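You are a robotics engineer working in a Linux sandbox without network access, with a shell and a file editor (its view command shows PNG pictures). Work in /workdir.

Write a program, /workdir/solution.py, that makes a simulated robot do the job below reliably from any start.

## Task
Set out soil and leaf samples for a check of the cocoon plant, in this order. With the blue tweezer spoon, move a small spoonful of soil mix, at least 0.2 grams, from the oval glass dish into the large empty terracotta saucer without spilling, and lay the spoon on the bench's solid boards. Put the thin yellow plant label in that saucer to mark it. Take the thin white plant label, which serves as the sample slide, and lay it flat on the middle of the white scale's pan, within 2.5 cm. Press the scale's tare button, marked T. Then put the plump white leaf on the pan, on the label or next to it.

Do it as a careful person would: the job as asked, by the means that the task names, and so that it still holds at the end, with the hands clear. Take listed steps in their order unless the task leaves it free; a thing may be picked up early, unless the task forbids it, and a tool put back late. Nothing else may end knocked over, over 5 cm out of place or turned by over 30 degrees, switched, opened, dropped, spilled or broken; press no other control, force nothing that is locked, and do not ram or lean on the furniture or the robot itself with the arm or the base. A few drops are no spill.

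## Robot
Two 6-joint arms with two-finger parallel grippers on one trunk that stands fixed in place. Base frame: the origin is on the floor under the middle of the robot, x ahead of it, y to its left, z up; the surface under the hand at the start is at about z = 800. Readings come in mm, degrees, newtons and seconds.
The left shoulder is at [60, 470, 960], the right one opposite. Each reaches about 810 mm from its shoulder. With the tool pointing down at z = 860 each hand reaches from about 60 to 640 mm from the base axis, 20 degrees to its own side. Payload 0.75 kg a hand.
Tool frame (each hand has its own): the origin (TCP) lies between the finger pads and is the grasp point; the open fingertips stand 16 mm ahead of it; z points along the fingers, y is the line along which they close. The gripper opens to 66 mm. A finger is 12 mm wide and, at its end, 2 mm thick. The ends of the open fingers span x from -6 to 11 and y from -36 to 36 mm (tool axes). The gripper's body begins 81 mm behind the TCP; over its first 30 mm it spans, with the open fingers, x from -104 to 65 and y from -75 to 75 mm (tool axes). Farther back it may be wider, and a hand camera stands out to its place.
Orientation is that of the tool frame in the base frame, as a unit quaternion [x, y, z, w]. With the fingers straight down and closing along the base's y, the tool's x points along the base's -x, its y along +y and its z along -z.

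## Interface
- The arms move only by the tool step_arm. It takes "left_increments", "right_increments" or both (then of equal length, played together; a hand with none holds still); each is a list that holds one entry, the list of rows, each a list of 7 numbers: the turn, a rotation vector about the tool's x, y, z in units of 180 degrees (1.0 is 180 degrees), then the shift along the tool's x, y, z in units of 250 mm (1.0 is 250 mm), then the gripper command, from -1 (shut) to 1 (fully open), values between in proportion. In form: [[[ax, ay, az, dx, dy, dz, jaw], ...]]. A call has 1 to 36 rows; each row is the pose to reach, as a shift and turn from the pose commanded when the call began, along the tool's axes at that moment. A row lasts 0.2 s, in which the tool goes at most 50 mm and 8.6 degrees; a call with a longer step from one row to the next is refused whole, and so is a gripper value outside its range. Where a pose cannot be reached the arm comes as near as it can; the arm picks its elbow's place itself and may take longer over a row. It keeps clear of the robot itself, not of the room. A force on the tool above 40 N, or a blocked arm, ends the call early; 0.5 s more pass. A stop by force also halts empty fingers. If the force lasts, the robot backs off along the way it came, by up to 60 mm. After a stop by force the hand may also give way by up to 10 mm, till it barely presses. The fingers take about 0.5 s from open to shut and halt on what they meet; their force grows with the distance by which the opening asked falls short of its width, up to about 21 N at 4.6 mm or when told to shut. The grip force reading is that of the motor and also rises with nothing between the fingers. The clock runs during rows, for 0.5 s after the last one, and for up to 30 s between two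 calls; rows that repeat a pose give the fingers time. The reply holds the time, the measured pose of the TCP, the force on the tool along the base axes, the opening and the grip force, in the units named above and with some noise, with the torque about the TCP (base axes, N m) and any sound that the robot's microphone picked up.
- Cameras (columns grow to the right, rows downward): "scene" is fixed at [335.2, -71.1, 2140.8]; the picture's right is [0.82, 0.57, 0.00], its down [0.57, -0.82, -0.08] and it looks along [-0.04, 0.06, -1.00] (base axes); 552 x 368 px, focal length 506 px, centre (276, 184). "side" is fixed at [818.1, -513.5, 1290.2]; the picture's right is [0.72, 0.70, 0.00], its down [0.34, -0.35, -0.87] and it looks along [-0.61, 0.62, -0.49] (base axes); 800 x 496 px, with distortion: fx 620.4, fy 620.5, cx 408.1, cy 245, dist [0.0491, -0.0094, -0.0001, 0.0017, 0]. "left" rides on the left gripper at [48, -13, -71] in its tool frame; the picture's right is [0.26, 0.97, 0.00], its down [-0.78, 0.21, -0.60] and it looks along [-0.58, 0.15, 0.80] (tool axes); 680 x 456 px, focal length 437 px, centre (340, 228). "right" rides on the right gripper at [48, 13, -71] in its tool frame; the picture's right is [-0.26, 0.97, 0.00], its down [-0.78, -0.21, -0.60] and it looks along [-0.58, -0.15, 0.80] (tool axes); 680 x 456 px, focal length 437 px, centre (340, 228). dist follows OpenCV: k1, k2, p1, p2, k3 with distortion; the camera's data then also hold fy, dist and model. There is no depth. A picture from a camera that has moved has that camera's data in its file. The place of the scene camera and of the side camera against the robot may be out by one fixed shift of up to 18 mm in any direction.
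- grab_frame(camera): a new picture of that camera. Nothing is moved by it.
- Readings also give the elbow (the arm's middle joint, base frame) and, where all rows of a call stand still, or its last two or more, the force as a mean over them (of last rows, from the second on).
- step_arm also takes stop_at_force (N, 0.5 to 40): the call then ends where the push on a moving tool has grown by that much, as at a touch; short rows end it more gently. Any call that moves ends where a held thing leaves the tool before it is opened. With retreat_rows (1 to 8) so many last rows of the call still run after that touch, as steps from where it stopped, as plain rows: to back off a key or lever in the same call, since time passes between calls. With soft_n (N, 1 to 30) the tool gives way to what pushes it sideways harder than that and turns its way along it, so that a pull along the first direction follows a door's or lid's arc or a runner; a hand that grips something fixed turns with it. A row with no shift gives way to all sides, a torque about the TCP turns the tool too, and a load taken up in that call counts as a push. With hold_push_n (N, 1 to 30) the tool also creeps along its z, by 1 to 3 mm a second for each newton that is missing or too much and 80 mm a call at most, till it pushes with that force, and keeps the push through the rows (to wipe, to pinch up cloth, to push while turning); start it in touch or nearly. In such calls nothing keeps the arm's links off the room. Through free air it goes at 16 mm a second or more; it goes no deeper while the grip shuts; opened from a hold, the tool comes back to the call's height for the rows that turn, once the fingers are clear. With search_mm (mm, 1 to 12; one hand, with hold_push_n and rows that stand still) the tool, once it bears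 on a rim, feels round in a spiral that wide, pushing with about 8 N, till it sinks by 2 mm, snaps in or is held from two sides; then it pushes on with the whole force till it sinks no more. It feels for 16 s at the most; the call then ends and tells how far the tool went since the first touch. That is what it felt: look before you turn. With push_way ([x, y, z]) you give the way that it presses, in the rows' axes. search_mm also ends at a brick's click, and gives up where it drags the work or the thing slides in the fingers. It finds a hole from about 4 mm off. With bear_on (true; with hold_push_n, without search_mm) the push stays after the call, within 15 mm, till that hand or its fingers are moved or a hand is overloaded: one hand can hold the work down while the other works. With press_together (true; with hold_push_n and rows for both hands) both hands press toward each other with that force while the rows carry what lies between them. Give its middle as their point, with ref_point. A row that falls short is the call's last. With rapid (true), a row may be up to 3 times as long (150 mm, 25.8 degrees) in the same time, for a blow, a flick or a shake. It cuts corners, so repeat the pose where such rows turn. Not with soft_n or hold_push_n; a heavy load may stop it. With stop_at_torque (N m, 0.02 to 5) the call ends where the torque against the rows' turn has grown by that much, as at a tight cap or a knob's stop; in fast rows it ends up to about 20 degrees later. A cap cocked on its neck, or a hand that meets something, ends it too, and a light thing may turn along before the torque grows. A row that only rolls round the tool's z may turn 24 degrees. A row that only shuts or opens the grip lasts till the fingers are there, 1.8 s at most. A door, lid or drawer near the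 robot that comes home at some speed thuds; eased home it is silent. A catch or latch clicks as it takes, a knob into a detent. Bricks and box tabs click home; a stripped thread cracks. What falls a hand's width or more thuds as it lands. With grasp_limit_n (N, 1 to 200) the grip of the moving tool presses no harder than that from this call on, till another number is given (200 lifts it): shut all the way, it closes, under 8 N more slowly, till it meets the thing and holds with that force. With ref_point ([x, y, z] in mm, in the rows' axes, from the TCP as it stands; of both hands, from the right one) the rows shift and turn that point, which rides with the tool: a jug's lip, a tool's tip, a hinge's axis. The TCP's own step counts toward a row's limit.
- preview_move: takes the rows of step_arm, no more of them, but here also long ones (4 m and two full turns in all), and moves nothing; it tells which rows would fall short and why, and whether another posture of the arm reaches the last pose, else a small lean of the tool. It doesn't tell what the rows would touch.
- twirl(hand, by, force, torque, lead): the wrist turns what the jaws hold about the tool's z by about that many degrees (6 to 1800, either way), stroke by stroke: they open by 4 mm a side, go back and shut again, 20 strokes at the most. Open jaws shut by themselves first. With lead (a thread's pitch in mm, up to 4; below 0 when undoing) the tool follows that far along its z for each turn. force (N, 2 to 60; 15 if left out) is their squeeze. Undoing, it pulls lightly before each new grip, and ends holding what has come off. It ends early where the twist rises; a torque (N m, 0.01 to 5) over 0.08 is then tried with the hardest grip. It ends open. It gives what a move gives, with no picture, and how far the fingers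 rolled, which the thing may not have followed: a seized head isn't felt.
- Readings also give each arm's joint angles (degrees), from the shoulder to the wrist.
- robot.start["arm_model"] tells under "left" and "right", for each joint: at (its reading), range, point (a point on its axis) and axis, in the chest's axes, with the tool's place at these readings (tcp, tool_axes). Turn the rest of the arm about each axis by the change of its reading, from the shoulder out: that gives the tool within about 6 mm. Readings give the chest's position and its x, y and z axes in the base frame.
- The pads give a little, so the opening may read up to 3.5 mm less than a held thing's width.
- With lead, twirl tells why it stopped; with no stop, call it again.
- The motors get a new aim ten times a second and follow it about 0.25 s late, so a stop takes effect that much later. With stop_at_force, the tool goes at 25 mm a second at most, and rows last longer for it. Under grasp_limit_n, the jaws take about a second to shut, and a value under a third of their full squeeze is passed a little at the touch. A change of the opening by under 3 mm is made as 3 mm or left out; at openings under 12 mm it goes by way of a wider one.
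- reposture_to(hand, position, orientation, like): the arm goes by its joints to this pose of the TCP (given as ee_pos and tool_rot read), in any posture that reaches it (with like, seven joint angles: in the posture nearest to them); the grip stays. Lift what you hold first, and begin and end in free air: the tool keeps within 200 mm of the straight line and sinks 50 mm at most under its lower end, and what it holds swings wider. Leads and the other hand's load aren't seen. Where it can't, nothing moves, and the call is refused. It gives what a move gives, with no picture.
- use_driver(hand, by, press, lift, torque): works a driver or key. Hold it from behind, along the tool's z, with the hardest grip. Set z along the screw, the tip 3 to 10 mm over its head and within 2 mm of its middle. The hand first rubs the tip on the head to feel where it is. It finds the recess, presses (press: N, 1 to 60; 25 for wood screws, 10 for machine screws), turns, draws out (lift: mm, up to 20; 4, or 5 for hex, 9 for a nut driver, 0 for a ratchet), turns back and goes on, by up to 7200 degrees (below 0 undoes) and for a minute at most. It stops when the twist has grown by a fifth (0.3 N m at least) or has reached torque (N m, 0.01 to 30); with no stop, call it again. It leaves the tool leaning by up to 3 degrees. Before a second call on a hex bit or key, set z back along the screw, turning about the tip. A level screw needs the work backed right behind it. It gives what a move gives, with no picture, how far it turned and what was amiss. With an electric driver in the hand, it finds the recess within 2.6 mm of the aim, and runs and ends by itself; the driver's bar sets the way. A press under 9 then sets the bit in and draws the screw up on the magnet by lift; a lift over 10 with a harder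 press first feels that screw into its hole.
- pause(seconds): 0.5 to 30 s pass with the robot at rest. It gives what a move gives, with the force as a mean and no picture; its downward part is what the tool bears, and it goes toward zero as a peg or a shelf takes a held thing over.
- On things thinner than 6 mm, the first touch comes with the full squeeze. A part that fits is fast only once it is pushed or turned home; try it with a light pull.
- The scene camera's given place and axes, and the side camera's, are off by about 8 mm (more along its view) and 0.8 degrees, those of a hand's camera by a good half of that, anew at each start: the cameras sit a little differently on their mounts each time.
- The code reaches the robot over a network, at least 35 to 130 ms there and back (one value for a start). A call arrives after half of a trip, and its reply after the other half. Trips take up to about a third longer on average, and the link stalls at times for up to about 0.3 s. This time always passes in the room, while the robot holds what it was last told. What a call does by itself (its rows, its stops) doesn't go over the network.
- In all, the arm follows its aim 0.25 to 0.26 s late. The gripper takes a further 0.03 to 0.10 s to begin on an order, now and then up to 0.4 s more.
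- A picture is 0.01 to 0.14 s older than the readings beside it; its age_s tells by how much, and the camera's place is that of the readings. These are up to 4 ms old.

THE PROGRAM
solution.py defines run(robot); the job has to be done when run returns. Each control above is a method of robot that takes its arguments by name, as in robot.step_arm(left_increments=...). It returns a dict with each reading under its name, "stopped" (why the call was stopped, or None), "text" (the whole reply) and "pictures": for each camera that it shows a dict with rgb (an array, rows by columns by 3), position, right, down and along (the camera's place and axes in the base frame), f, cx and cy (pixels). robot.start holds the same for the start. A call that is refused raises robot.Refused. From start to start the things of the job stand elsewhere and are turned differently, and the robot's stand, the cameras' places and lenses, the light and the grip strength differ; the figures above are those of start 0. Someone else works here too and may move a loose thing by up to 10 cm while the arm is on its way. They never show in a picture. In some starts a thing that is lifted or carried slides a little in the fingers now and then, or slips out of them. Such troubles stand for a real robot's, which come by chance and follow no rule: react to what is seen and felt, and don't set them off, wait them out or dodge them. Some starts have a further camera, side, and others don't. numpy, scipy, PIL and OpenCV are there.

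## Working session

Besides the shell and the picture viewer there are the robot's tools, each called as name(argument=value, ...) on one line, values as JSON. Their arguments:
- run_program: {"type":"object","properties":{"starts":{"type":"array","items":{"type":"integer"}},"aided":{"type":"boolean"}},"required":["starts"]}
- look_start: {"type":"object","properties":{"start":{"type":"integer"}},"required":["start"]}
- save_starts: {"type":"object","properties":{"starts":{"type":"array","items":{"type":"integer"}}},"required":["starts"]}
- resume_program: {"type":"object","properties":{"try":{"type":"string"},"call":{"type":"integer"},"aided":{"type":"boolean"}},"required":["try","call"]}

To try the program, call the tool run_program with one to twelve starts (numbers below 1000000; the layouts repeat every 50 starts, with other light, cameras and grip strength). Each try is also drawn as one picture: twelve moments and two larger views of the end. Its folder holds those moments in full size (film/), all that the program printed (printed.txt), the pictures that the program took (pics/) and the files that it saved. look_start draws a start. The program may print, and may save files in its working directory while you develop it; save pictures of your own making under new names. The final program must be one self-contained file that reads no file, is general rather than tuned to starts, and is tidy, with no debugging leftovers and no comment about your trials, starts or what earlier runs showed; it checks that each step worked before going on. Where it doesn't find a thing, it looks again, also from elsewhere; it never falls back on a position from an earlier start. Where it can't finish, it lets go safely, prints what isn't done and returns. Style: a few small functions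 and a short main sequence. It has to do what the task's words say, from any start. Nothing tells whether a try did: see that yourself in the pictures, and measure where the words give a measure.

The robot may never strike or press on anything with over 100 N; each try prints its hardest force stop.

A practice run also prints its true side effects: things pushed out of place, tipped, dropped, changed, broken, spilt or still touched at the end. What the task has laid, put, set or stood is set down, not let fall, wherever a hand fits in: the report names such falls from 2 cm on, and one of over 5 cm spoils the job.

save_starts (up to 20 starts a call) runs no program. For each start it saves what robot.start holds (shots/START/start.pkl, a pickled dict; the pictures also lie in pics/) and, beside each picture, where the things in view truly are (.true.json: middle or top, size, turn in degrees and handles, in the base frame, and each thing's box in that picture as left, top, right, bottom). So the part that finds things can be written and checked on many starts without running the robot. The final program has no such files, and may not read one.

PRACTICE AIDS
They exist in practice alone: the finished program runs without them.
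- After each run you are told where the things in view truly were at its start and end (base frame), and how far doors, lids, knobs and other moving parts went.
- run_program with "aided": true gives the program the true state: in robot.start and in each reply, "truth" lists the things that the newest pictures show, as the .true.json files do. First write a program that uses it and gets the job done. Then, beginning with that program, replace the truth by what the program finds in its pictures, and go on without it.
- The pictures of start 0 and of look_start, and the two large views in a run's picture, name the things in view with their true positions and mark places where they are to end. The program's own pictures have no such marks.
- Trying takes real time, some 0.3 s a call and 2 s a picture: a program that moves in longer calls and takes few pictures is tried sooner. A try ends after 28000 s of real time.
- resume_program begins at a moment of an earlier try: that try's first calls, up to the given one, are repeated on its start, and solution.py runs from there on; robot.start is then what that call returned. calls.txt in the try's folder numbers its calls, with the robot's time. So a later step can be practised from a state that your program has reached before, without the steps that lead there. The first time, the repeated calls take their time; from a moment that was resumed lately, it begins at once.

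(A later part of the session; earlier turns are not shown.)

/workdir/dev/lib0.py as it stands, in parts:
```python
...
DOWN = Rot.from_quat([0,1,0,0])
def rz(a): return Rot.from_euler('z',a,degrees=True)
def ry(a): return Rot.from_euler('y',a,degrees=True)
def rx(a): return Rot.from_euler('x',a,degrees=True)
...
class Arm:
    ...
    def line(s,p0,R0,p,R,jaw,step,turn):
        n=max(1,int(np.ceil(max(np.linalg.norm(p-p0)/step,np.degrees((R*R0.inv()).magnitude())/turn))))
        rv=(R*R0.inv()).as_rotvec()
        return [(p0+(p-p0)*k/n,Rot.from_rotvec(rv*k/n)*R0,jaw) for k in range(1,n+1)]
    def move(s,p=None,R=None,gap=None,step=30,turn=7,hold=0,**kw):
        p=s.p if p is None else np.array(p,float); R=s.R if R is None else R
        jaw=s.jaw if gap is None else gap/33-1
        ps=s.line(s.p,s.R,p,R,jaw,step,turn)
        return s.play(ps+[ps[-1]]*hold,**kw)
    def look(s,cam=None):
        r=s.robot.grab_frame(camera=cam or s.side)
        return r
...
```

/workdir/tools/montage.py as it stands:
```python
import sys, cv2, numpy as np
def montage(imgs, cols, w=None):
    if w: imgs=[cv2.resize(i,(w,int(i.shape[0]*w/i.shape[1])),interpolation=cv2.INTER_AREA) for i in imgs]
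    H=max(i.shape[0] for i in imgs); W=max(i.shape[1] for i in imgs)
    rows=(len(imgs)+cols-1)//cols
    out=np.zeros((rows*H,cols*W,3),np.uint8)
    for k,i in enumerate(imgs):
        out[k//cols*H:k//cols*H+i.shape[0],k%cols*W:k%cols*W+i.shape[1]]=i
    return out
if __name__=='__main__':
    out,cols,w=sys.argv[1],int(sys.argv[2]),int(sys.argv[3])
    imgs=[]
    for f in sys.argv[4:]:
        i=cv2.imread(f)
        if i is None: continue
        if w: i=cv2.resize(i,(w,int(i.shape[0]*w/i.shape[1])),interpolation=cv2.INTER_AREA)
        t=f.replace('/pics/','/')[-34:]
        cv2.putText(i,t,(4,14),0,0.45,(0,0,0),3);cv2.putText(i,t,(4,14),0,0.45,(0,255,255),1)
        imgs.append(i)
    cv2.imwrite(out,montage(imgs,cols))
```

View /workdir/view/m1.png

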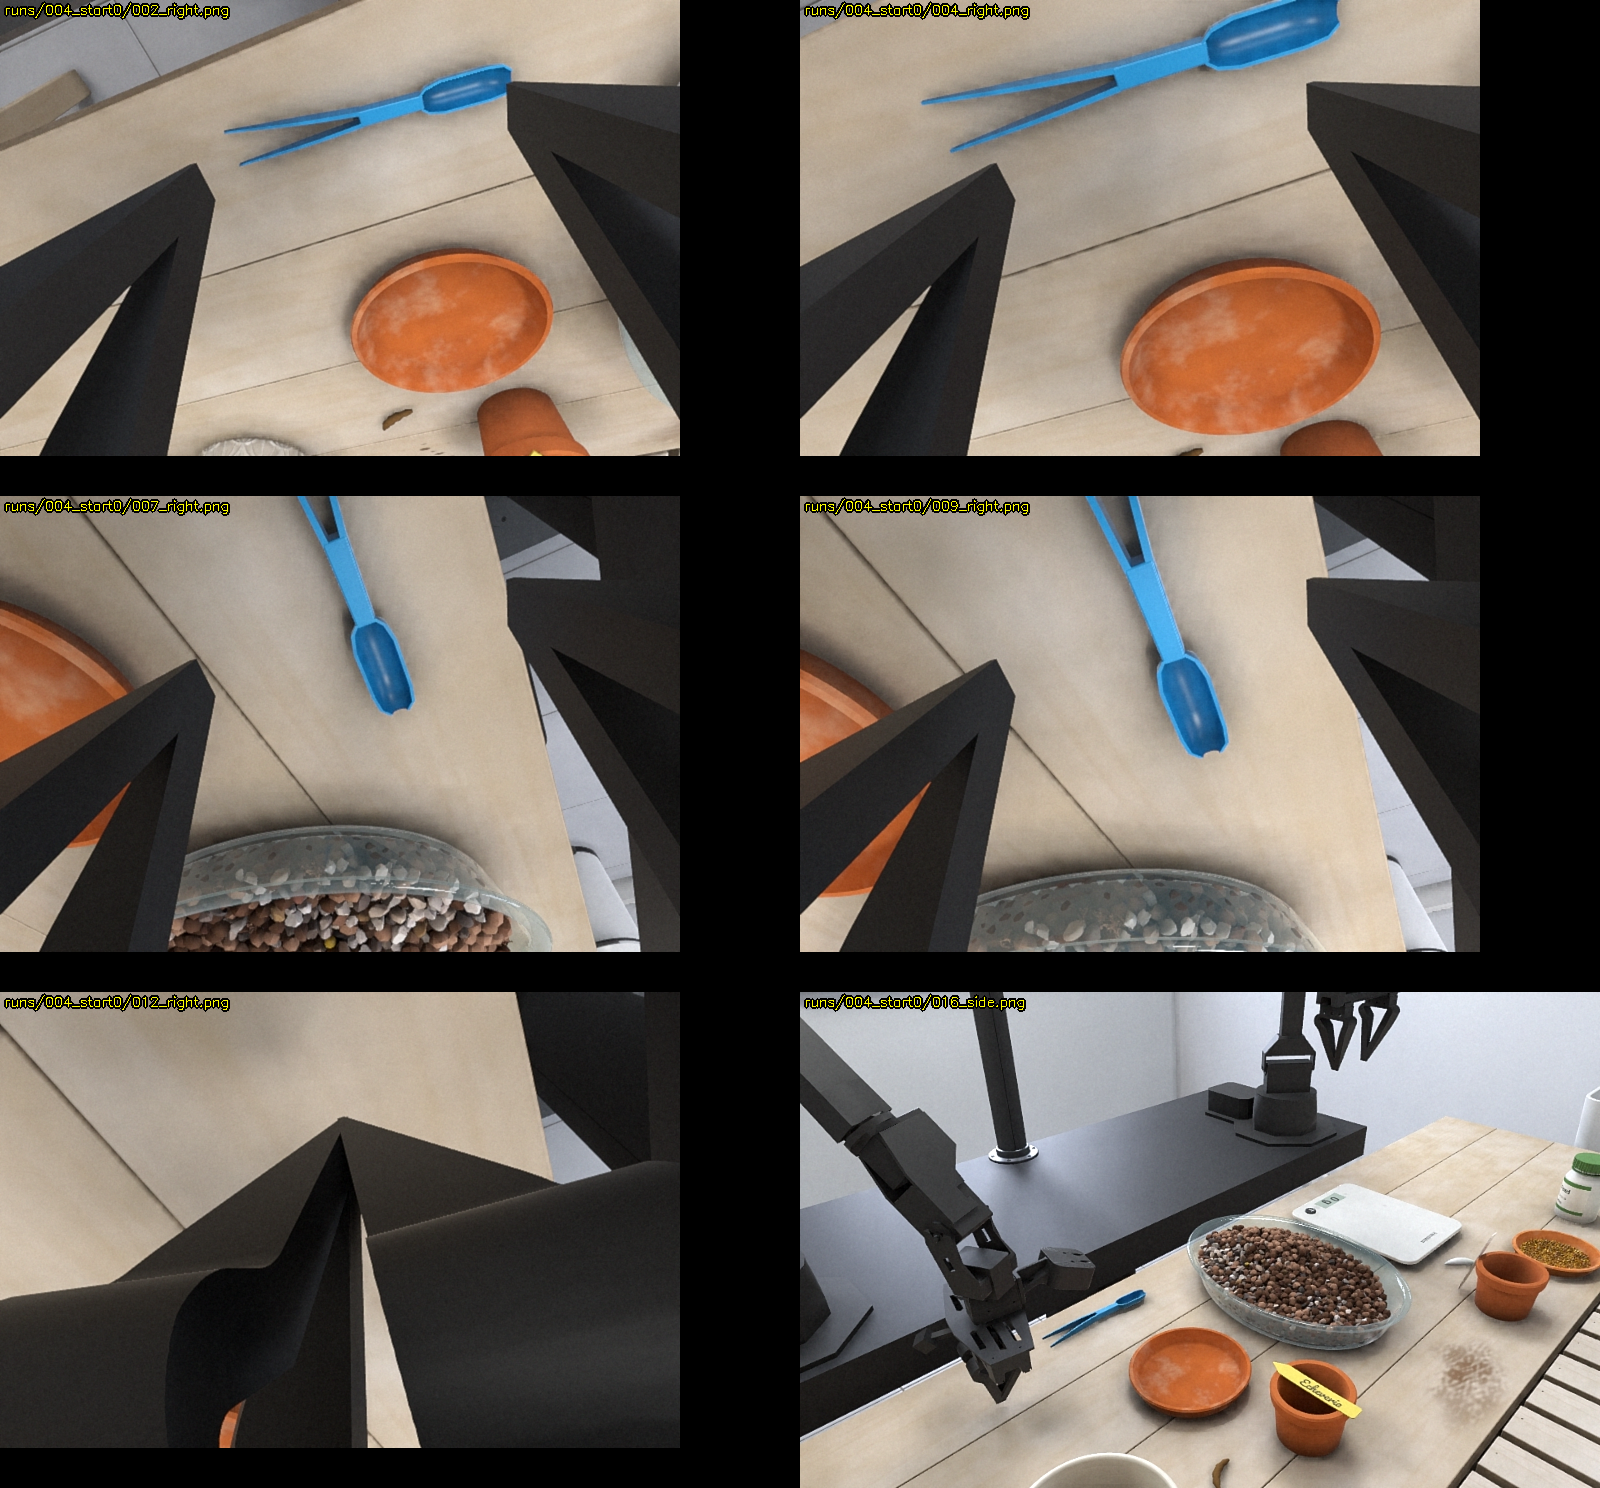

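```bash
cd /workdir; cat > dev/kin.py <<'E'
class Kin:
    def __init__(s, start, side):
        m=start['arm_model'][side]; keep=[0,1,3,4,5,6]
        s.keep=keep
        s.at=np.radians(np.array(m['at'])[keep]); s.range=np.radians(np.array(m['range'])[keep])
        C=np.array(start['chest axes']).T; c=np.array(start['chest position'])
        s.point=np.array(m['point'])[keep]@C.T+c; s.axis=np.array(m['axis'])[keep]@C.T
        s.axis/=np.linalg.norm(s.axis,axis=1)[:,None]
        s.tcp=C@np.array(m['tcp'])+c; s.R0=Rot.from_matrix(C@np.array(m['tool_axes']).T).as_matrix()
    def fk(s,q,jac=False):
        R=np.eye(3); t=np.zeros(3); ax=[]; pt=[]
        for a,p,d in zip(s.axis,s.point,q-s.at):
            ax.append(R@a); pt.append(R@p+t)
            M=cv2.Rodrigues(a*d)[0]
            t=R@(p-M@p)+t; R=R@M
        p=R@s.tcp+t; R=R@s.R0
        if not jac: return p,R
        ax=np.array(ax); 
        return p,R,np.vstack([np.cross(ax,p-np.array(pt)).T,ax.T])
    def ik(s,p,R,q):
        q=q.copy()
        for i in range(60):
            p1,R1,J=s.fk(q,True)
            e=np.r_[p-p1,200*cv2.Rodrigues(R@R1.T)[0].ravel()]
            J=J*np.array([1,1,1,200,200,200])[:,None]
            if np.linalg.norm(e)<0.01: break
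            d=np.linalg.solve(J.T@J+9*np.eye(6),J.T@e)
            q=np.clip(q+d/max(1,np.abs(d).max()/0.3),s.range[:,0],s.range[:,1])
        return q,np.linalg.norm(e)
E
cat > dev/e2.py <<'E'
def run(robot):
    rng=np.random.default_rng(1)
    out=[]
    for side in ('right','left'):
        A=Arm(robot,side); K=Kin(robot.start,side)
        q=K.at.copy(); home=(A.p.copy(),A.R)
        tr=robot.start['truth']
        if side=='right': c=np.array([t for t in tr if t['name']=='pot saucer'][0]['centre'])+[40,0,0]
        else: c=np.array([t for t in tr if t['name']=='kitchen scale'][0]['centre'])+[90,0,0]
        n=0
        while n<30:
            yaw=rng.uniform(-50,110) if side=='right' else rng.uniform(-100,60)
            R=rz(yaw)*ry(-rng.uniform(-25,40))*rx(rng.uniform(-15,15))*DOWN
            along=R.apply([-0.58,-0.15 if side=='right' else .15,0.8]); 
            aim=R.apply([-0.48,0,0.88])
            dist=rng.uniform(230,380)
            cam=c+rng.uniform(-25,25,3)*[1,1,0]-aim*dist
            p=cam-R.apply([48,0,-71])
            if p[2]<935 or p[0]<170: continue
            if side=='right' and p[1]>-40: continue
            if side=='left' and p[1]<60: continue
            q1,e=K.ik(p,R.as_matrix(),q)
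            if e>0.1 or q1[2]<np.radians(35) or q1[4]<np.radians(15): continue
            q=q1
            A.move(p,R,hold=1); rec=dict(side=side,cmd=(p,R.as_matrix()),r={k:v for k,v in A.r.items() if k not in('pictures','text')})
            if A.r['stopped']: print(A.r['stopped'])
            g=A.look(); rec['pic']=g['pictures'][side]; rec['truth']=g['truth']; out.append(rec); n+=1
        A.move(*home)
    st={k:v for k,v in robot.start.items()}
    pickle.dump((st,out),open('cal.pkl','wb'))
E
cat dev/lib0.py dev/kin.py dev/e2.py > solution.py
```

```text
(no output)
```

run_program(starts=[0,6], aided=true)

```text
start 0: the program ran to its end; ended at 162 s after 122 calls; force stops 0; side effects: label doesn't lie flat; picture: runs/005_start0/film.png
truly, at the start (base frame, mm): tweezer spoon middle [270.0, -167.0, 805.0], turned 85.0 degrees; oval glass dish middle [410.0, 45.0, 826.0], turned 0.0 degrees; pot saucer middle [430.0, -160.0, 810.0], turned -90.0 degrees; potting bench top [460.0, 0.0, 800.0], turned -90.0 degrees; plant label middle [570.0, -130.0, 861.0], turned 0.0 degrees; plant label middle [576.0, 220.0, 848.0], turned 0.0 degrees; kitchen scale pan top [408.0, 290.0, 818.0], turned -90.0 degrees; kitchen scale tare button middle [304.0, 235.0, 819.0], slid to -0.0 (shut 0.0, open 2.0); cocoon plant leaf middle [535.0, 279.0, 805.0], turned -129.0 degrees; sprung prong of the tweezer spoon middle [261.0, -194.0, 805.0], turned to -0.0 degrees (shut 0.0, open 15.0); kitchen scale middle [390.0, 290.0, 809.0], turned -90.0 degrees; little terracotta pot middle [570.0, -130.0, 830.0], turned -90.0 degrees; shrivelled leaf middle [543.0, -232.0, 803.0], turned -55.0 degrees; tool drawer middle [416.0, 0.0, 705.0], slid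 to 0.0 (shut 0.0, open 320.0); little terracotta pot middle [620.0, 220.0, 830.0], turned -90.0 degrees; cream glazed pot middle [575.0, -385.0, 858.0], turned -90.0 degrees
truly, at the end (base frame, mm): tweezer spoon middle [270.0, -167.0, 805.0], turned 85.0 degrees; oval glass dish middle [410.0, 45.0, 826.0], turned 0.0 degrees; pot saucer middle [430.0, -160.0, 810.0], turned -90.0 degrees; potting bench top [460.0, 0.0, 800.0], turned -90.0 degrees; plant label middle [570.0, -130.0, 861.0], turned 0.0 degrees; plant label middle [576.0, 220.0, 848.0], turned 0.0 degrees; kitchen scale pan top [408.0, 290.0, 818.0], turned -90.0 degrees; kitchen scale tare button middle [304.0, 235.0, 819.0], slid to -0.0 (shut 0.0, open 2.0); cocoon plant leaf middle [535.0, 279.0, 805.0], turned -129.0 degrees; sprung prong of the tweezer spoon middle [261.0, -194.0, 805.0], turned to -0.0 degrees (shut 0.0, open 15.0); kitchen scale middle [390.0, 290.0, 809.0], turned -90.0 degrees; little terracotta pot middle [570.0, -130.0, 830.0], turned -90.0 degrees; shrivelled leaf middle [543.0, -232.0, 803.0], turned -55.0 degrees; tool drawer middle [416.0, 0.0, 705.0], slid to 0.0 (shut 0.0, open 320.0); little terracotta pot middle [620.0, 220.0, 830.0], turned -90.0 degrees; fertiliser saucer middle [625.0, 390.0, 809.0], turned -90.0 degrees
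truly, parts that move: kitchen scale tare button slides from 0 (shut) to 2 (open) mm: -0 at the start, -0 to -0 on the way, -0 at the end; sprung prong of the tweezer spoon turns from 0 (shut) to 15 (open) degrees: -0 at the start, -0 to -0 on the way, -0 at the end; tool drawer slides from 0 (shut) to 320 (open) mm: 0 at the start, 0 to 0 on the way, 0 at the end; cloth drawer slides from 0 (shut) to 320 (open) mm: 0 at the start, 0 to 0 on the way, 0 at the end

start 6: the program ran to its end; ended at 164 s after 122 calls; force stops 0; side effects: label doesn't lie flat; picture: runs/005_start6/film.png
truly, at the start (base frame, mm): tweezer spoon middle [275.0, -257.0, 805.0], turned 92.0 degrees; oval glass dish middle [410.0, -55.0, 826.0], turned 0.0 degrees; pot saucer middle [430.0, -260.0, 810.0], turned -90.0 degrees; potting bench top [460.0, -100.0, 800.0], turned -90.0 degrees; plant label middle [570.0, -230.0, 861.0], turned 0.0 degrees; plant label middle [576.0, 120.0, 848.0], turned 0.0 degrees; kitchen scale pan top [408.0, 190.0, 818.0], turned -90.0 degrees; kitchen scale tare button middle [304.0, 135.0, 819.0], slid to -0.0 (shut 0.0, open 2.0); cocoon plant leaf middle [539.0, 221.0, 805.0], turned -129.0 degrees; kitchen scale middle [390.0, 190.0, 809.0], turned -90.0 degrees; sprung prong of the tweezer spoon middle [269.0, -285.0, 805.0], turned to -0.0 degrees (shut 0.0, open 15.0); little terracotta pot middle [620.0, 120.0, 830.0], turned -90.0 degrees; fertiliser saucer middle [625.0, 290.0, 809.0], turned -90.0 degrees; little terracotta pot middle [570.0, -230.0, 830.0], turned -90.0 degrees; lid middle [600.0, 455.0, 894.0], turned -90.0 degrees; shrivelled leaf middle [543.0, -332.0, 803.0], turned -55.0 degrees
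truly, at the end (base frame, mm): tweezer spoon middle [275.0, -257.0, 805.0], turned 92.0 degrees; oval glass dish middle [410.0, -55.0, 826.0], turned 0.0 degrees; pot saucer middle [430.0, -260.0, 810.0], turned -90.0 degrees; potting bench top [460.0, -100.0, 800.0], turned -90.0 degrees; plant label middle [570.0, -230.0, 861.0], turned 0.0 degrees; plant label middle [576.0, 120.0, 848.0], turned 0.0 degrees; kitchen scale pan top [408.0, 190.0, 818.0], turned -90.0 degrees; kitchen scale tare button middle [304.0, 135.0, 819.0], slid to -0.0 (shut 0.0, open 2.0); cocoon plant leaf middle [539.0, 221.0, 805.0], turned -129.0 degrees; kitchen scale middle [390.0, 190.0, 809.0], turned -90.0 degrees; sprung prong of the tweezer spoon middle [269.0, -285.0, 805.0], turned to -0.0 degrees (shut 0.0, open 15.0); little terracotta pot middle [620.0, 120.0, 830.0], turned -90.0 degrees; fertiliser saucer middle [625.0, 290.0, 809.0], turned -90.0 degrees; little terracotta pot middle [570.0, -230.0, 830.0], turned -90.0 degrees; lid middle [600.0, 455.0, 894.0], turned -90.0 degrees; shrivelled leaf middle [543.0, -332.0, 803.0], turned -55.0 degrees
truly, parts that move: kitchen scale tare button slides from 0 (shut) to 2 (open) mm: -0 at the start, -0 to -0 on the way, -0 at the end; sprung prong of the tweezer spoon turns from 0 (shut) to 15 (open) degrees: -0 at the start, -0 to -0 on the way, -0 at the end; tool drawer slides from 0 (shut) to 320 (open) mm: 0 at the start, 0 to 0 on the way, 0 at the end; label drawer slides from 0 (shut) to 320 (open) mm: 0 at the start, 0 to 0 on the way, 0 at the end
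```

```bash
cd /workdir; ls runs/005_start0 runs/005_start6
cat > dev/an1.py <<'E'
exec(open('dev/lib0.py').read()); exec(open('dev/kin.py').read())
import sys
np.set_printoptions(precision=2)
for run in sys.argv[1:]:
    st,out=pickle.load(open(run+'/cal.pkl','rb'))
    for side in('right','left'):
        K=Kin(st,side); prev=K.at; D=[];S=[];E=[]
        for rec in out:
            if rec['side']!=side: continue
            r=rec['r']; qm=np.radians(np.array(r[side+'_joint angles'])[K.keep])
            p,R=K.fk(qm); E.append(p-r[side+'_ee_pos'])
            qm2,_=K.ik(np.array(r[side+'_ee_pos']),Rot.from_quat(r[side+'_tool_rot']).as_matrix(),qm)
            qc,_=K.ik(*rec['cmd'],qm)
            # direction at the end of the path
            pp,RR=K.fk(prev); pc,Rc=rec['cmd']
            Rb=Rot.from_rotvec(Rot.from_matrix(RR@Rc.T).as_rotvec()*.15).as_matrix()@Rc
            qb,_=K.ik(pc+(pp-pc)*.15,Rb,qc)
            D.append(np.degrees(qm2-qc)); S.append(np.degrees(qc-qb)); prev=qc
        D=np.array(D);S=np.array(S)
        print(run,side,'fk err',np.mean(E,0),np.std(E,0))
        for j in range(6):
            a=D[S[:,j]>.5,j]; b=D[S[:,j]<-.5,j]
            print('  j',j,'up',a.mean().round(2),a.std().round(2),'down',b.mean().round(2),b.std().round(2))
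E
python3 dev/an1.py runs/005_start0 runs/005_start6
python3 tools/montage.py view/m1.png 5 340 $(ls runs/005_start0/pics/*right.png | sed -n '2,11p') $(ls runs/005_start0/pics/*left.png | sed -n '2,11p')
```

```text
runs/005_start0:
cal.pkl
calls.txt
film
film.png
pics
printed.txt
solution.py

runs/005_start6:
cal.pkl
calls.txt
film
film.png
pics
printed.txt
solution.py
runs/005_start0 right fk err [-0.02 -0.08  0.33] [0.16 0.2  0.28]
  j 0 up -0.18 0.11 down 0.04 0.12
  j 1 up -0.74 0.19 down 0.97 0.37
  j 2 up -0.38 0.19 down 0.64 0.21
  j 3 up 0.22 0.32 down 0.4 0.16
  j 4 up -0.29 0.19 down 0.24 0.17
  j 5 up -0.3 0.2 down -0.01 0.18
runs/005_start0 left fk err [ 0.04 -0.04  0.35] [0.19 0.22 0.23]
  j 0 up -0.27 0.23 down 0.03 0.12
  j 1 up -0.52 0.34 down 1.2 0.36
  j 2 up -0.33 0.2 down 0.42 0.35
  j 3 up 0.21 0.22 down 0.39 0.37
  j 4 up -0.28 0.21 down 0.31 0.24
  j 5 up -0.31 0.36 down -0.06 0.25
runs/005_start6 right fk err [ 0.08 -0.24  0.05] [0.16 0.29 0.24]
  j 0 up -0.18 0.17 down -0.21 0.26
  j 1 up -0.47 0.28 down 1.25 0.33
  j 2 up -0.42 0.21 down 0.59 0.31
  j 3 up 0.37 0.33 down 0.63 0.23
  j 4 up -0.24 0.23 down 0.18 0.27
  j 5 up -0.36 0.22 down -0.22 0.38
runs/005_start6 left fk err [ 0.05 -0.17  0.14] [0.22 0.25 0.26]
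  j 0 up -0.22 0.12 down -0.1 0.14
  j 1 up -0.43 0.32 down 0.99 0.32
  j 2 up -0.37 0.19 down 0.23 0.32
  j 3 up 0.27 0.23 down 0.41 0.28
  j 4 up -0.04 0.21 down 0.43 0.22
  j 5 up -0.27 0.24 down -0.09 0.24
```

View /workdir/view/m1.png

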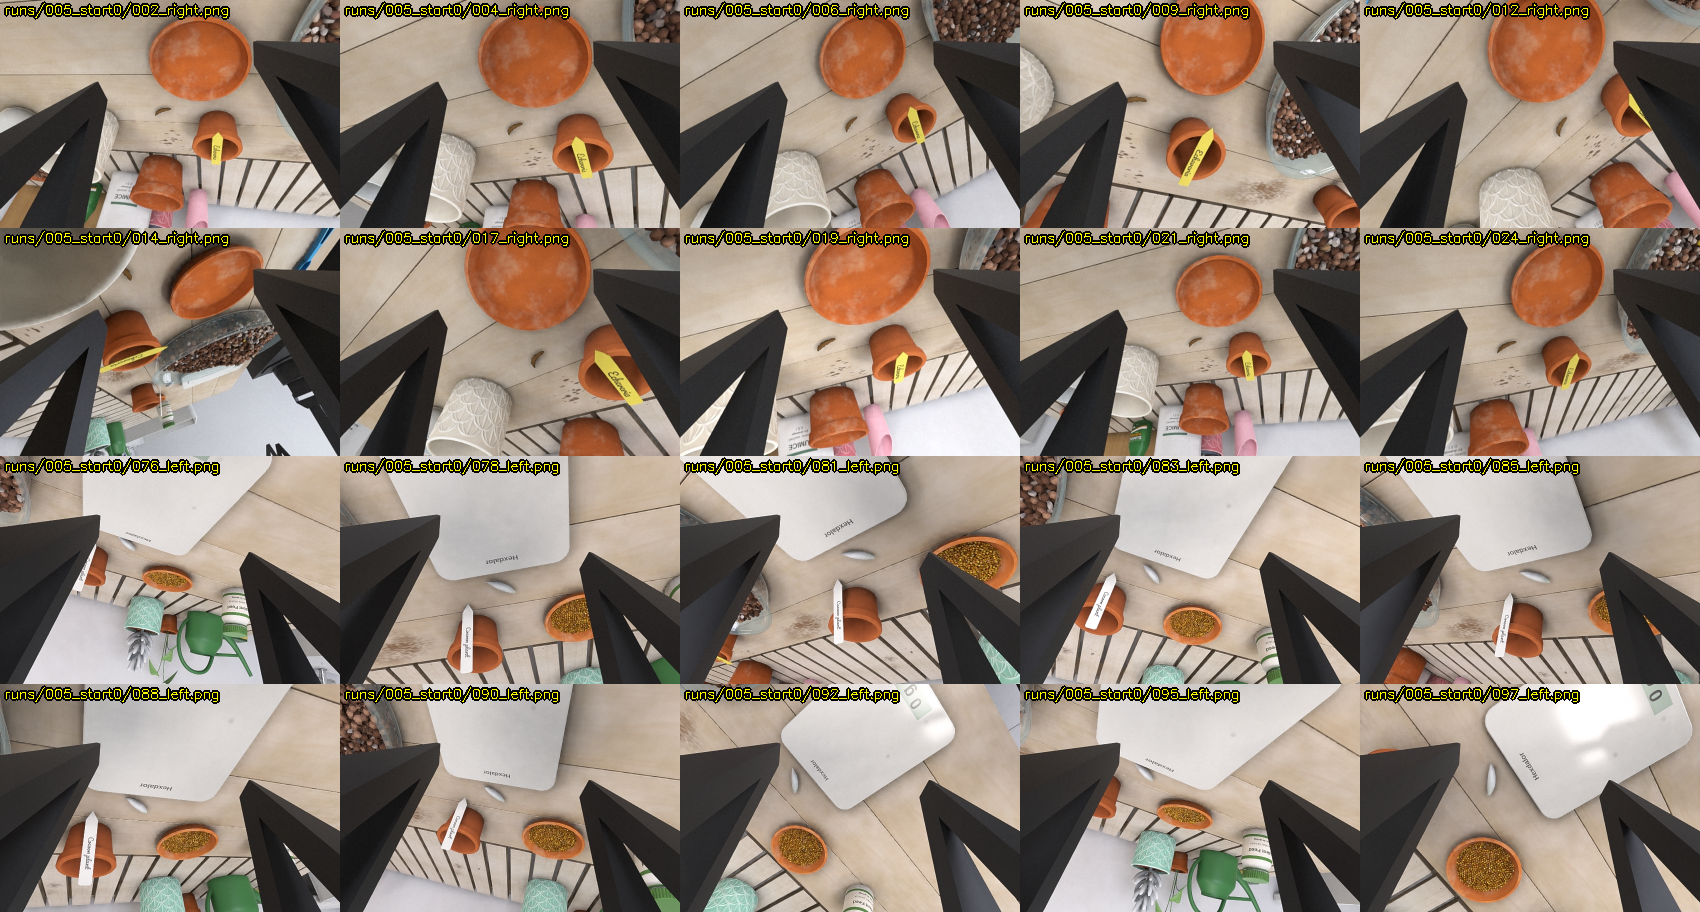

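```bash
cd /workdir; cat > dev/ba1.py <<'E'
exec(open('dev/lib0.py').read()); exec(open('dev/kin.py').read())
import sys
from scipy.optimize import least_squares
from scipy.sparse import lil_matrix
np.set_printoptions(precision=2)
run=sys.argv[1]
st,out=pickle.load(open(run+'/cal.pkl','rb'))
sift=cv2.SIFT_create(contrastThreshold=0.012,nfeatures=2500)
masks={}
for side in('right','left'):
    g=np.max([cv2.GaussianBlur(r['pic']['rgb'].max(2),(5,5),0) for r in out if r['side']==side],0)
    masks[side]=(~cv2.dilate((g<110).astype(np.uint8),np.ones((15,15))).astype(bool)).astype(np.uint8)
F=[]
for r in out:
    g=cv2.cvtColor(r['pic']['rgb'],cv2.COLOR_RGB2GRAY)
    k,d=sift.detectAndCompute(g,masks[r['side']])
    d=np.sqrt(d/d.sum(1,keepdims=True))
    p=r['pic']; uv=np.array([x.pt for x in k])-0.25+0.5
    F.append((uv,d))
    r['R']=Rot.from_matrix(np.array([p['right'],p['down'],p['along']]).T); r['c']=np.array(p['position'])
print([len(f[0]) for f in F])
bf=cv2.BFMatcher()
par={}
def find(a):
    while par.setdefault(a,a)!=a: a=par[a]
    return a
f=436.6; K=np.array([[f,0,340],[0,f,228],[0,0,1]])
N=len(out); cnt=np.zeros((N,N),int)
for i in range(N):
    for j in range(i+1,N):
        if out[i]['side']!=out[j]['side']: continue
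        m=[a for a,b in bf.knnMatch(F[i][1],F[j][1],k=2) if a.distance<.72*b.distance]
        if len(m)<15: continue
        a=F[i][0][[x.queryIdx for x in m]]; b=F[j][0][[x.trainIdx for x in m]]
        E,inl=cv2.findEssentialMat(a,b,K,cv2.RANSAC,.999,0.8)
        if inl is None or inl.sum()<15: continue
        cnt[i,j]=cnt[j,i]=inl.sum()
        for x,ok in zip(m,inl.ravel()):
            if ok: par[find((i,x.queryIdx))]=find((j,x.trainIdx))
print(cnt.sum(1))
tr={}
for a in list(par): tr.setdefault(find(a),[]).append(a)
tr=[t for t in tr.values() if len(t)>=3 and len(set(a[0] for a in t))==len(t)]
print(len(tr),'tracks')
pickle.dump(([[(i,F[i][0][k]) for i,k in t] for t in tr],masks),open(run+'/tracks.pkl','wb'))
im=out[3]['pic']['rgb'][...,::-1].copy(); im2=out[33]['pic']['rgb'][...,::-1].copy()
for t in tr:
    for i,k in t:
        if i==3: cv2.circle(im,tuple(F[i][0][k].astype(int)),2,(255,0,0),-1)
        if i==33: cv2.circle(im2,tuple(F[i][0][k].astype(int)),2,(255,0,0),-1)
cv2.imwrite('view/m1.png',np.hstack([im,im2]))
E
time python3 dev/ba1.py runs/005_start0
```

```text
[1049, 1201, 1461, 1603, 1289, 1509, 1148, 1115, 1226, 1058, 1171, 1382, 1209, 1817, 1603, 1913, 863, 1476, 1978, 962, 1020, 1821, 1564, 1898, 906, 1172, 1364, 1840, 1907, 1850, 613, 498, 818, 616, 583, 553, 673, 468, 632, 395, 835, 2143, 638, 553, 661, 555, 505, 449, 547, 378, 373, 678, 646, 846, 1030, 707, 544, 612, 698, 620]
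[1186 1132 1374 1328 1214  201  691  965 1062 1048  658  309  407  899  308  433  835 1198 1311  733 1162 1078 1031 1188  463 1026 1313 1050  598 1449   97  409  595   93  548  111  284  165  124
   55  139  254  219  470  435  126  123   99  304  107   52  325  469  186  236  249  150  490  209  157]
1566 tracks
real	0m23.424s
user	0m30.874s
sys	0m0.944s
```

View /workdir/view/m1.png

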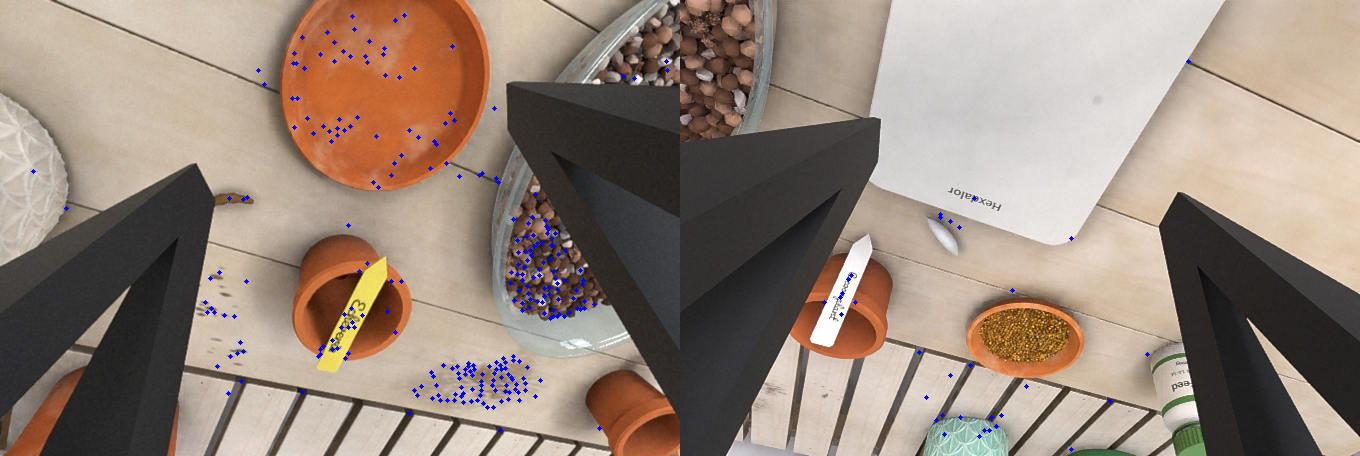

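```bash
cd /workdir; cat > dev/vis0.py <<'E'
from scipy.optimize import least_squares
from scipy.sparse import lil_matrix
from scipy import ndimage as ndi
F0,CX,CY=436.6,340.,228.
def proj(R,c,X):
    Y=(X-c)@R
    return Y[...,:2]/Y[...,2:]*F0+[CX-.5,CY-.5]
def rays(R,uv):
    uv=np.asarray(uv,float)
    return np.concatenate([(uv-[CX-.5,CY-.5])/F0,np.ones(uv.shape[:-1]+(1,))],-1)@R.T
def hit(R,c,uv,z):
    d=rays(R,uv); return c+d*((z-c[2])/d[...,2:])
def seams(rgb,R,c,free,dbg=None):
    g=cv2.GaussianBlur(np.log(rgb.astype(np.float32).mean(2)+10),(0,0),.8)
    cl=cv2.morphologyEx(g,cv2.MORPH_CLOSE,np.ones((9,9)))
    ridge=cl-g
    s=cv2.medianBlur(rgb,11).astype(np.float32)+1
    wood=(s[...,0]/s[...,2]>1.03)&(s[...,0]/s[...,2]<1.6)&(s.mean(2)>90)&free
    wood=cv2.erode(wood.astype(np.uint8),np.ones((7,7)))>0
    Hxx=cv2.Sobel(g,cv2.CV_32F,2,0);Hyy=cv2.Sobel(g,cv2.CV_32F,0,2);Hxy=cv2.Sobel(g,cv2.CV_32F,1,1)
    th=.5*np.arctan2(2*Hxy,Hxx-Hyy)
    v,u=np.nonzero(wood&(ridge>.07)); n=np.c_[np.cos(th[v,u]),np.sin(th[v,u])]
    at=lambda k: ndi.map_coordinates(g,[v+k*n[:,1],u+k*n[:,0]],order=1,mode='nearest')
    a,b,d=at(-1),at(0),at(1)
    ok=(b<=a)&(b<d)
    uv=np.c_[u,v]+n*(.5*(a-d)/(a-2*b+d+1e-9))[:,None]
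    P=hit(R,c,uv,800); T=hit(R,c,uv+n[:,::-1]*[1,-1],800)-P
    ok&=(np.abs(T[:,0])<.35*np.abs(T[:,1]))&(rays(R,uv)[:,2]<-.3)
    uv,P=uv[ok],P[ok]; out=[]
    while len(uv)>50:
        best=(0,)
        for k in np.arange(-.2,.2,.005):
            x=P[:,0]-k*(P[:,1]-P[:,1].mean()); h=np.bincount((x-x.min()).astype(int)); h=np.convolve(h,[1,1,1],'same')
            if h.max()>best[0]: best=(h.max(),np.abs(x-x.min()-h.argmax()-.5))
        sel=best[1]<2
        if sel.sum()<50: break
        for tol in(1.5,1,.7):
            m=uv[sel].mean(0); t=np.linalg.svd(uv[sel]-m,full_matrices=False)[2]
            e=np.abs((uv-m)@t[1]); sel=e<tol
            if sel.sum()<5: break
        if sel.sum()>=50:
            l=(uv[sel]-m)@t[0]; out.append((m+np.outer([l.mean()-l.std(),l.mean()+l.std()],t[0]),sel.sum()))
        keep=(e>5)&(best[1]>2); uv,P=uv[keep],P[keep]
    return out
ANG=np.radians(np.arange(0,360,15)); DIRS=np.c_[np.cos(ANG),np.sin(ANG)]
def terra(rgb):
    s=cv2.GaussianBlur(rgb.astype(np.float32),(0,0),.7)+4
    return (s[...,0]-s[...,1])/(s[...,0]+s[...,1])
def blobs(score,thr,block,minarea=300):
    up=cv2.resize(score,None,fx=3,fy=3,interpolation=cv2.INTER_LINEAR)>thr
    cs,_=cv2.findContours(cv2.morphologyEx(up.astype(np.uint8),cv2.MORPH_OPEN,np.ones((5,5))),cv2.RETR_EXTERNAL,cv2.CHAIN_APPROX_NONE)
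    out=[]
    for c in cs:
        if cv2.contourArea(c)<minarea*9: continue
        p=(c[:,0]-1)/3; d=p@DIRS.T; k=d.argmax(0); q=np.round(p[k]).astype(int)
        out.append(dict(sup=d.max(0)+.17,ok=~block[q[:,1],q[:,0]],pts=p[k],c=p.mean(0),area=cv2.contourArea(c)/9))
    return out
def lathe(x,y,prof,n=48):
    a=np.linspace(0,2*np.pi,n,endpoint=False)
    return np.concatenate([np.c_[x+r*np.cos(a),y+r*np.sin(a),np.full(n,800+z)] for r,z in prof])
E
cat > dev/ba2.py <<'E'
exec(open('dev/lib0.py').read()); exec(open('dev/kin.py').read()); exec(open('dev/vis0.py').read())
import sys
np.set_printoptions(precision=2)
run=sys.argv[1]
st,out=pickle.load(open(run+'/cal.pkl','rb'))
masks={}
for side in('right','left'):
    g=np.max([cv2.GaussianBlur(r['pic']['rgb'].max(2),(5,5),0) for r in out if r['side']==side],0)
    masks[side]=~cv2.dilate((g<110).astype(np.uint8),np.ones((9,9))).astype(bool)
T={}
for r in out:
    for t in r['truth']:
        if 'centre' in t: T[(t['name'],tuple(t['centre']))]=t
objs=[(n,c) for n,c in T if n in('pot saucer','little terracotta pot','fertiliser saucer','large terracotta pot')]
print(objs)
ims=[]
for i,r in enumerate(out):
    p=r['pic']; r['R']=Rot.from_matrix(np.array([p['right'],p['down'],p['along']]).T).as_matrix(); r['c']=np.array(p['position'])
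    free=masks[r['side']]; rgb=p['rgb']
    r['seams']=seams(rgb,r['R'],r['c'],free)
    s=rgb.astype(float)+4
    lab=((s[...,1]>.8*s[...,0])&(s[...,2]<.6*s[...,1]))
    block=~free|(cv2.dilate(lab.astype(np.uint8),np.ones((11,11)))>0); block[:3]=block[-3:]=True; block[:,:3]=block[:,-3:]=True
    r['blobs']=blobs(terra(rgb)*free,.17,block,600)
    if i%5==0:
        im=rgb[...,::-1].copy()
        for e,n in r['seams']: cv2.line(im,*[tuple(x.astype(int)) for x in e],(255,0,0),2); cv2.putText(im,'%d'%hit(r['R'],r['c'],e,800)[:,0].mean(),tuple(e[0].astype(int)),0,.7,(255,0,0),2)
        for b in r['blobs']:
            for q,ok in zip(b['pts'],b['ok']): cv2.circle(im,tuple(q.astype(int)),3,(0,255,0) if ok else (0,0,255),-1)
        ims.append(im)
sys.path.append('tools'); from montage import montage
cv2.imwrite('view/m1.png',montage(ims,4,450))
pickle.dump((st,out,objs,masks),open(run+'/obs.pkl','wb'))
E
time python3 dev/ba2.py runs/005_start6;python3 dev/ba2.py runs/005_start0
```

```text
[('pot saucer', (430.0, -260.0, 810.0)), ('little terracotta pot', (570.0, -230.0, 830.0)), ('little terracotta pot', (620.0, 120.0, 830.0)), ('fertiliser saucer', (625.0, 290.0, 809.0)), ('large terracotta pot', (758.0, -361.0, 849.0))]
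[('pot saucer', (430.0, -160.0, 810.0)), ('little terracotta pot', (570.0, -130.0, 830.0)), ('little terracotta pot', (620.0, 220.0, 830.0)), ('large terracotta pot', (758.0, -261.0, 849.0)), ('fertiliser saucer', (625.0, 390.0, 809.0))]
real	0m4.750s
user	0m4.783s
sys	0m0.212s
```

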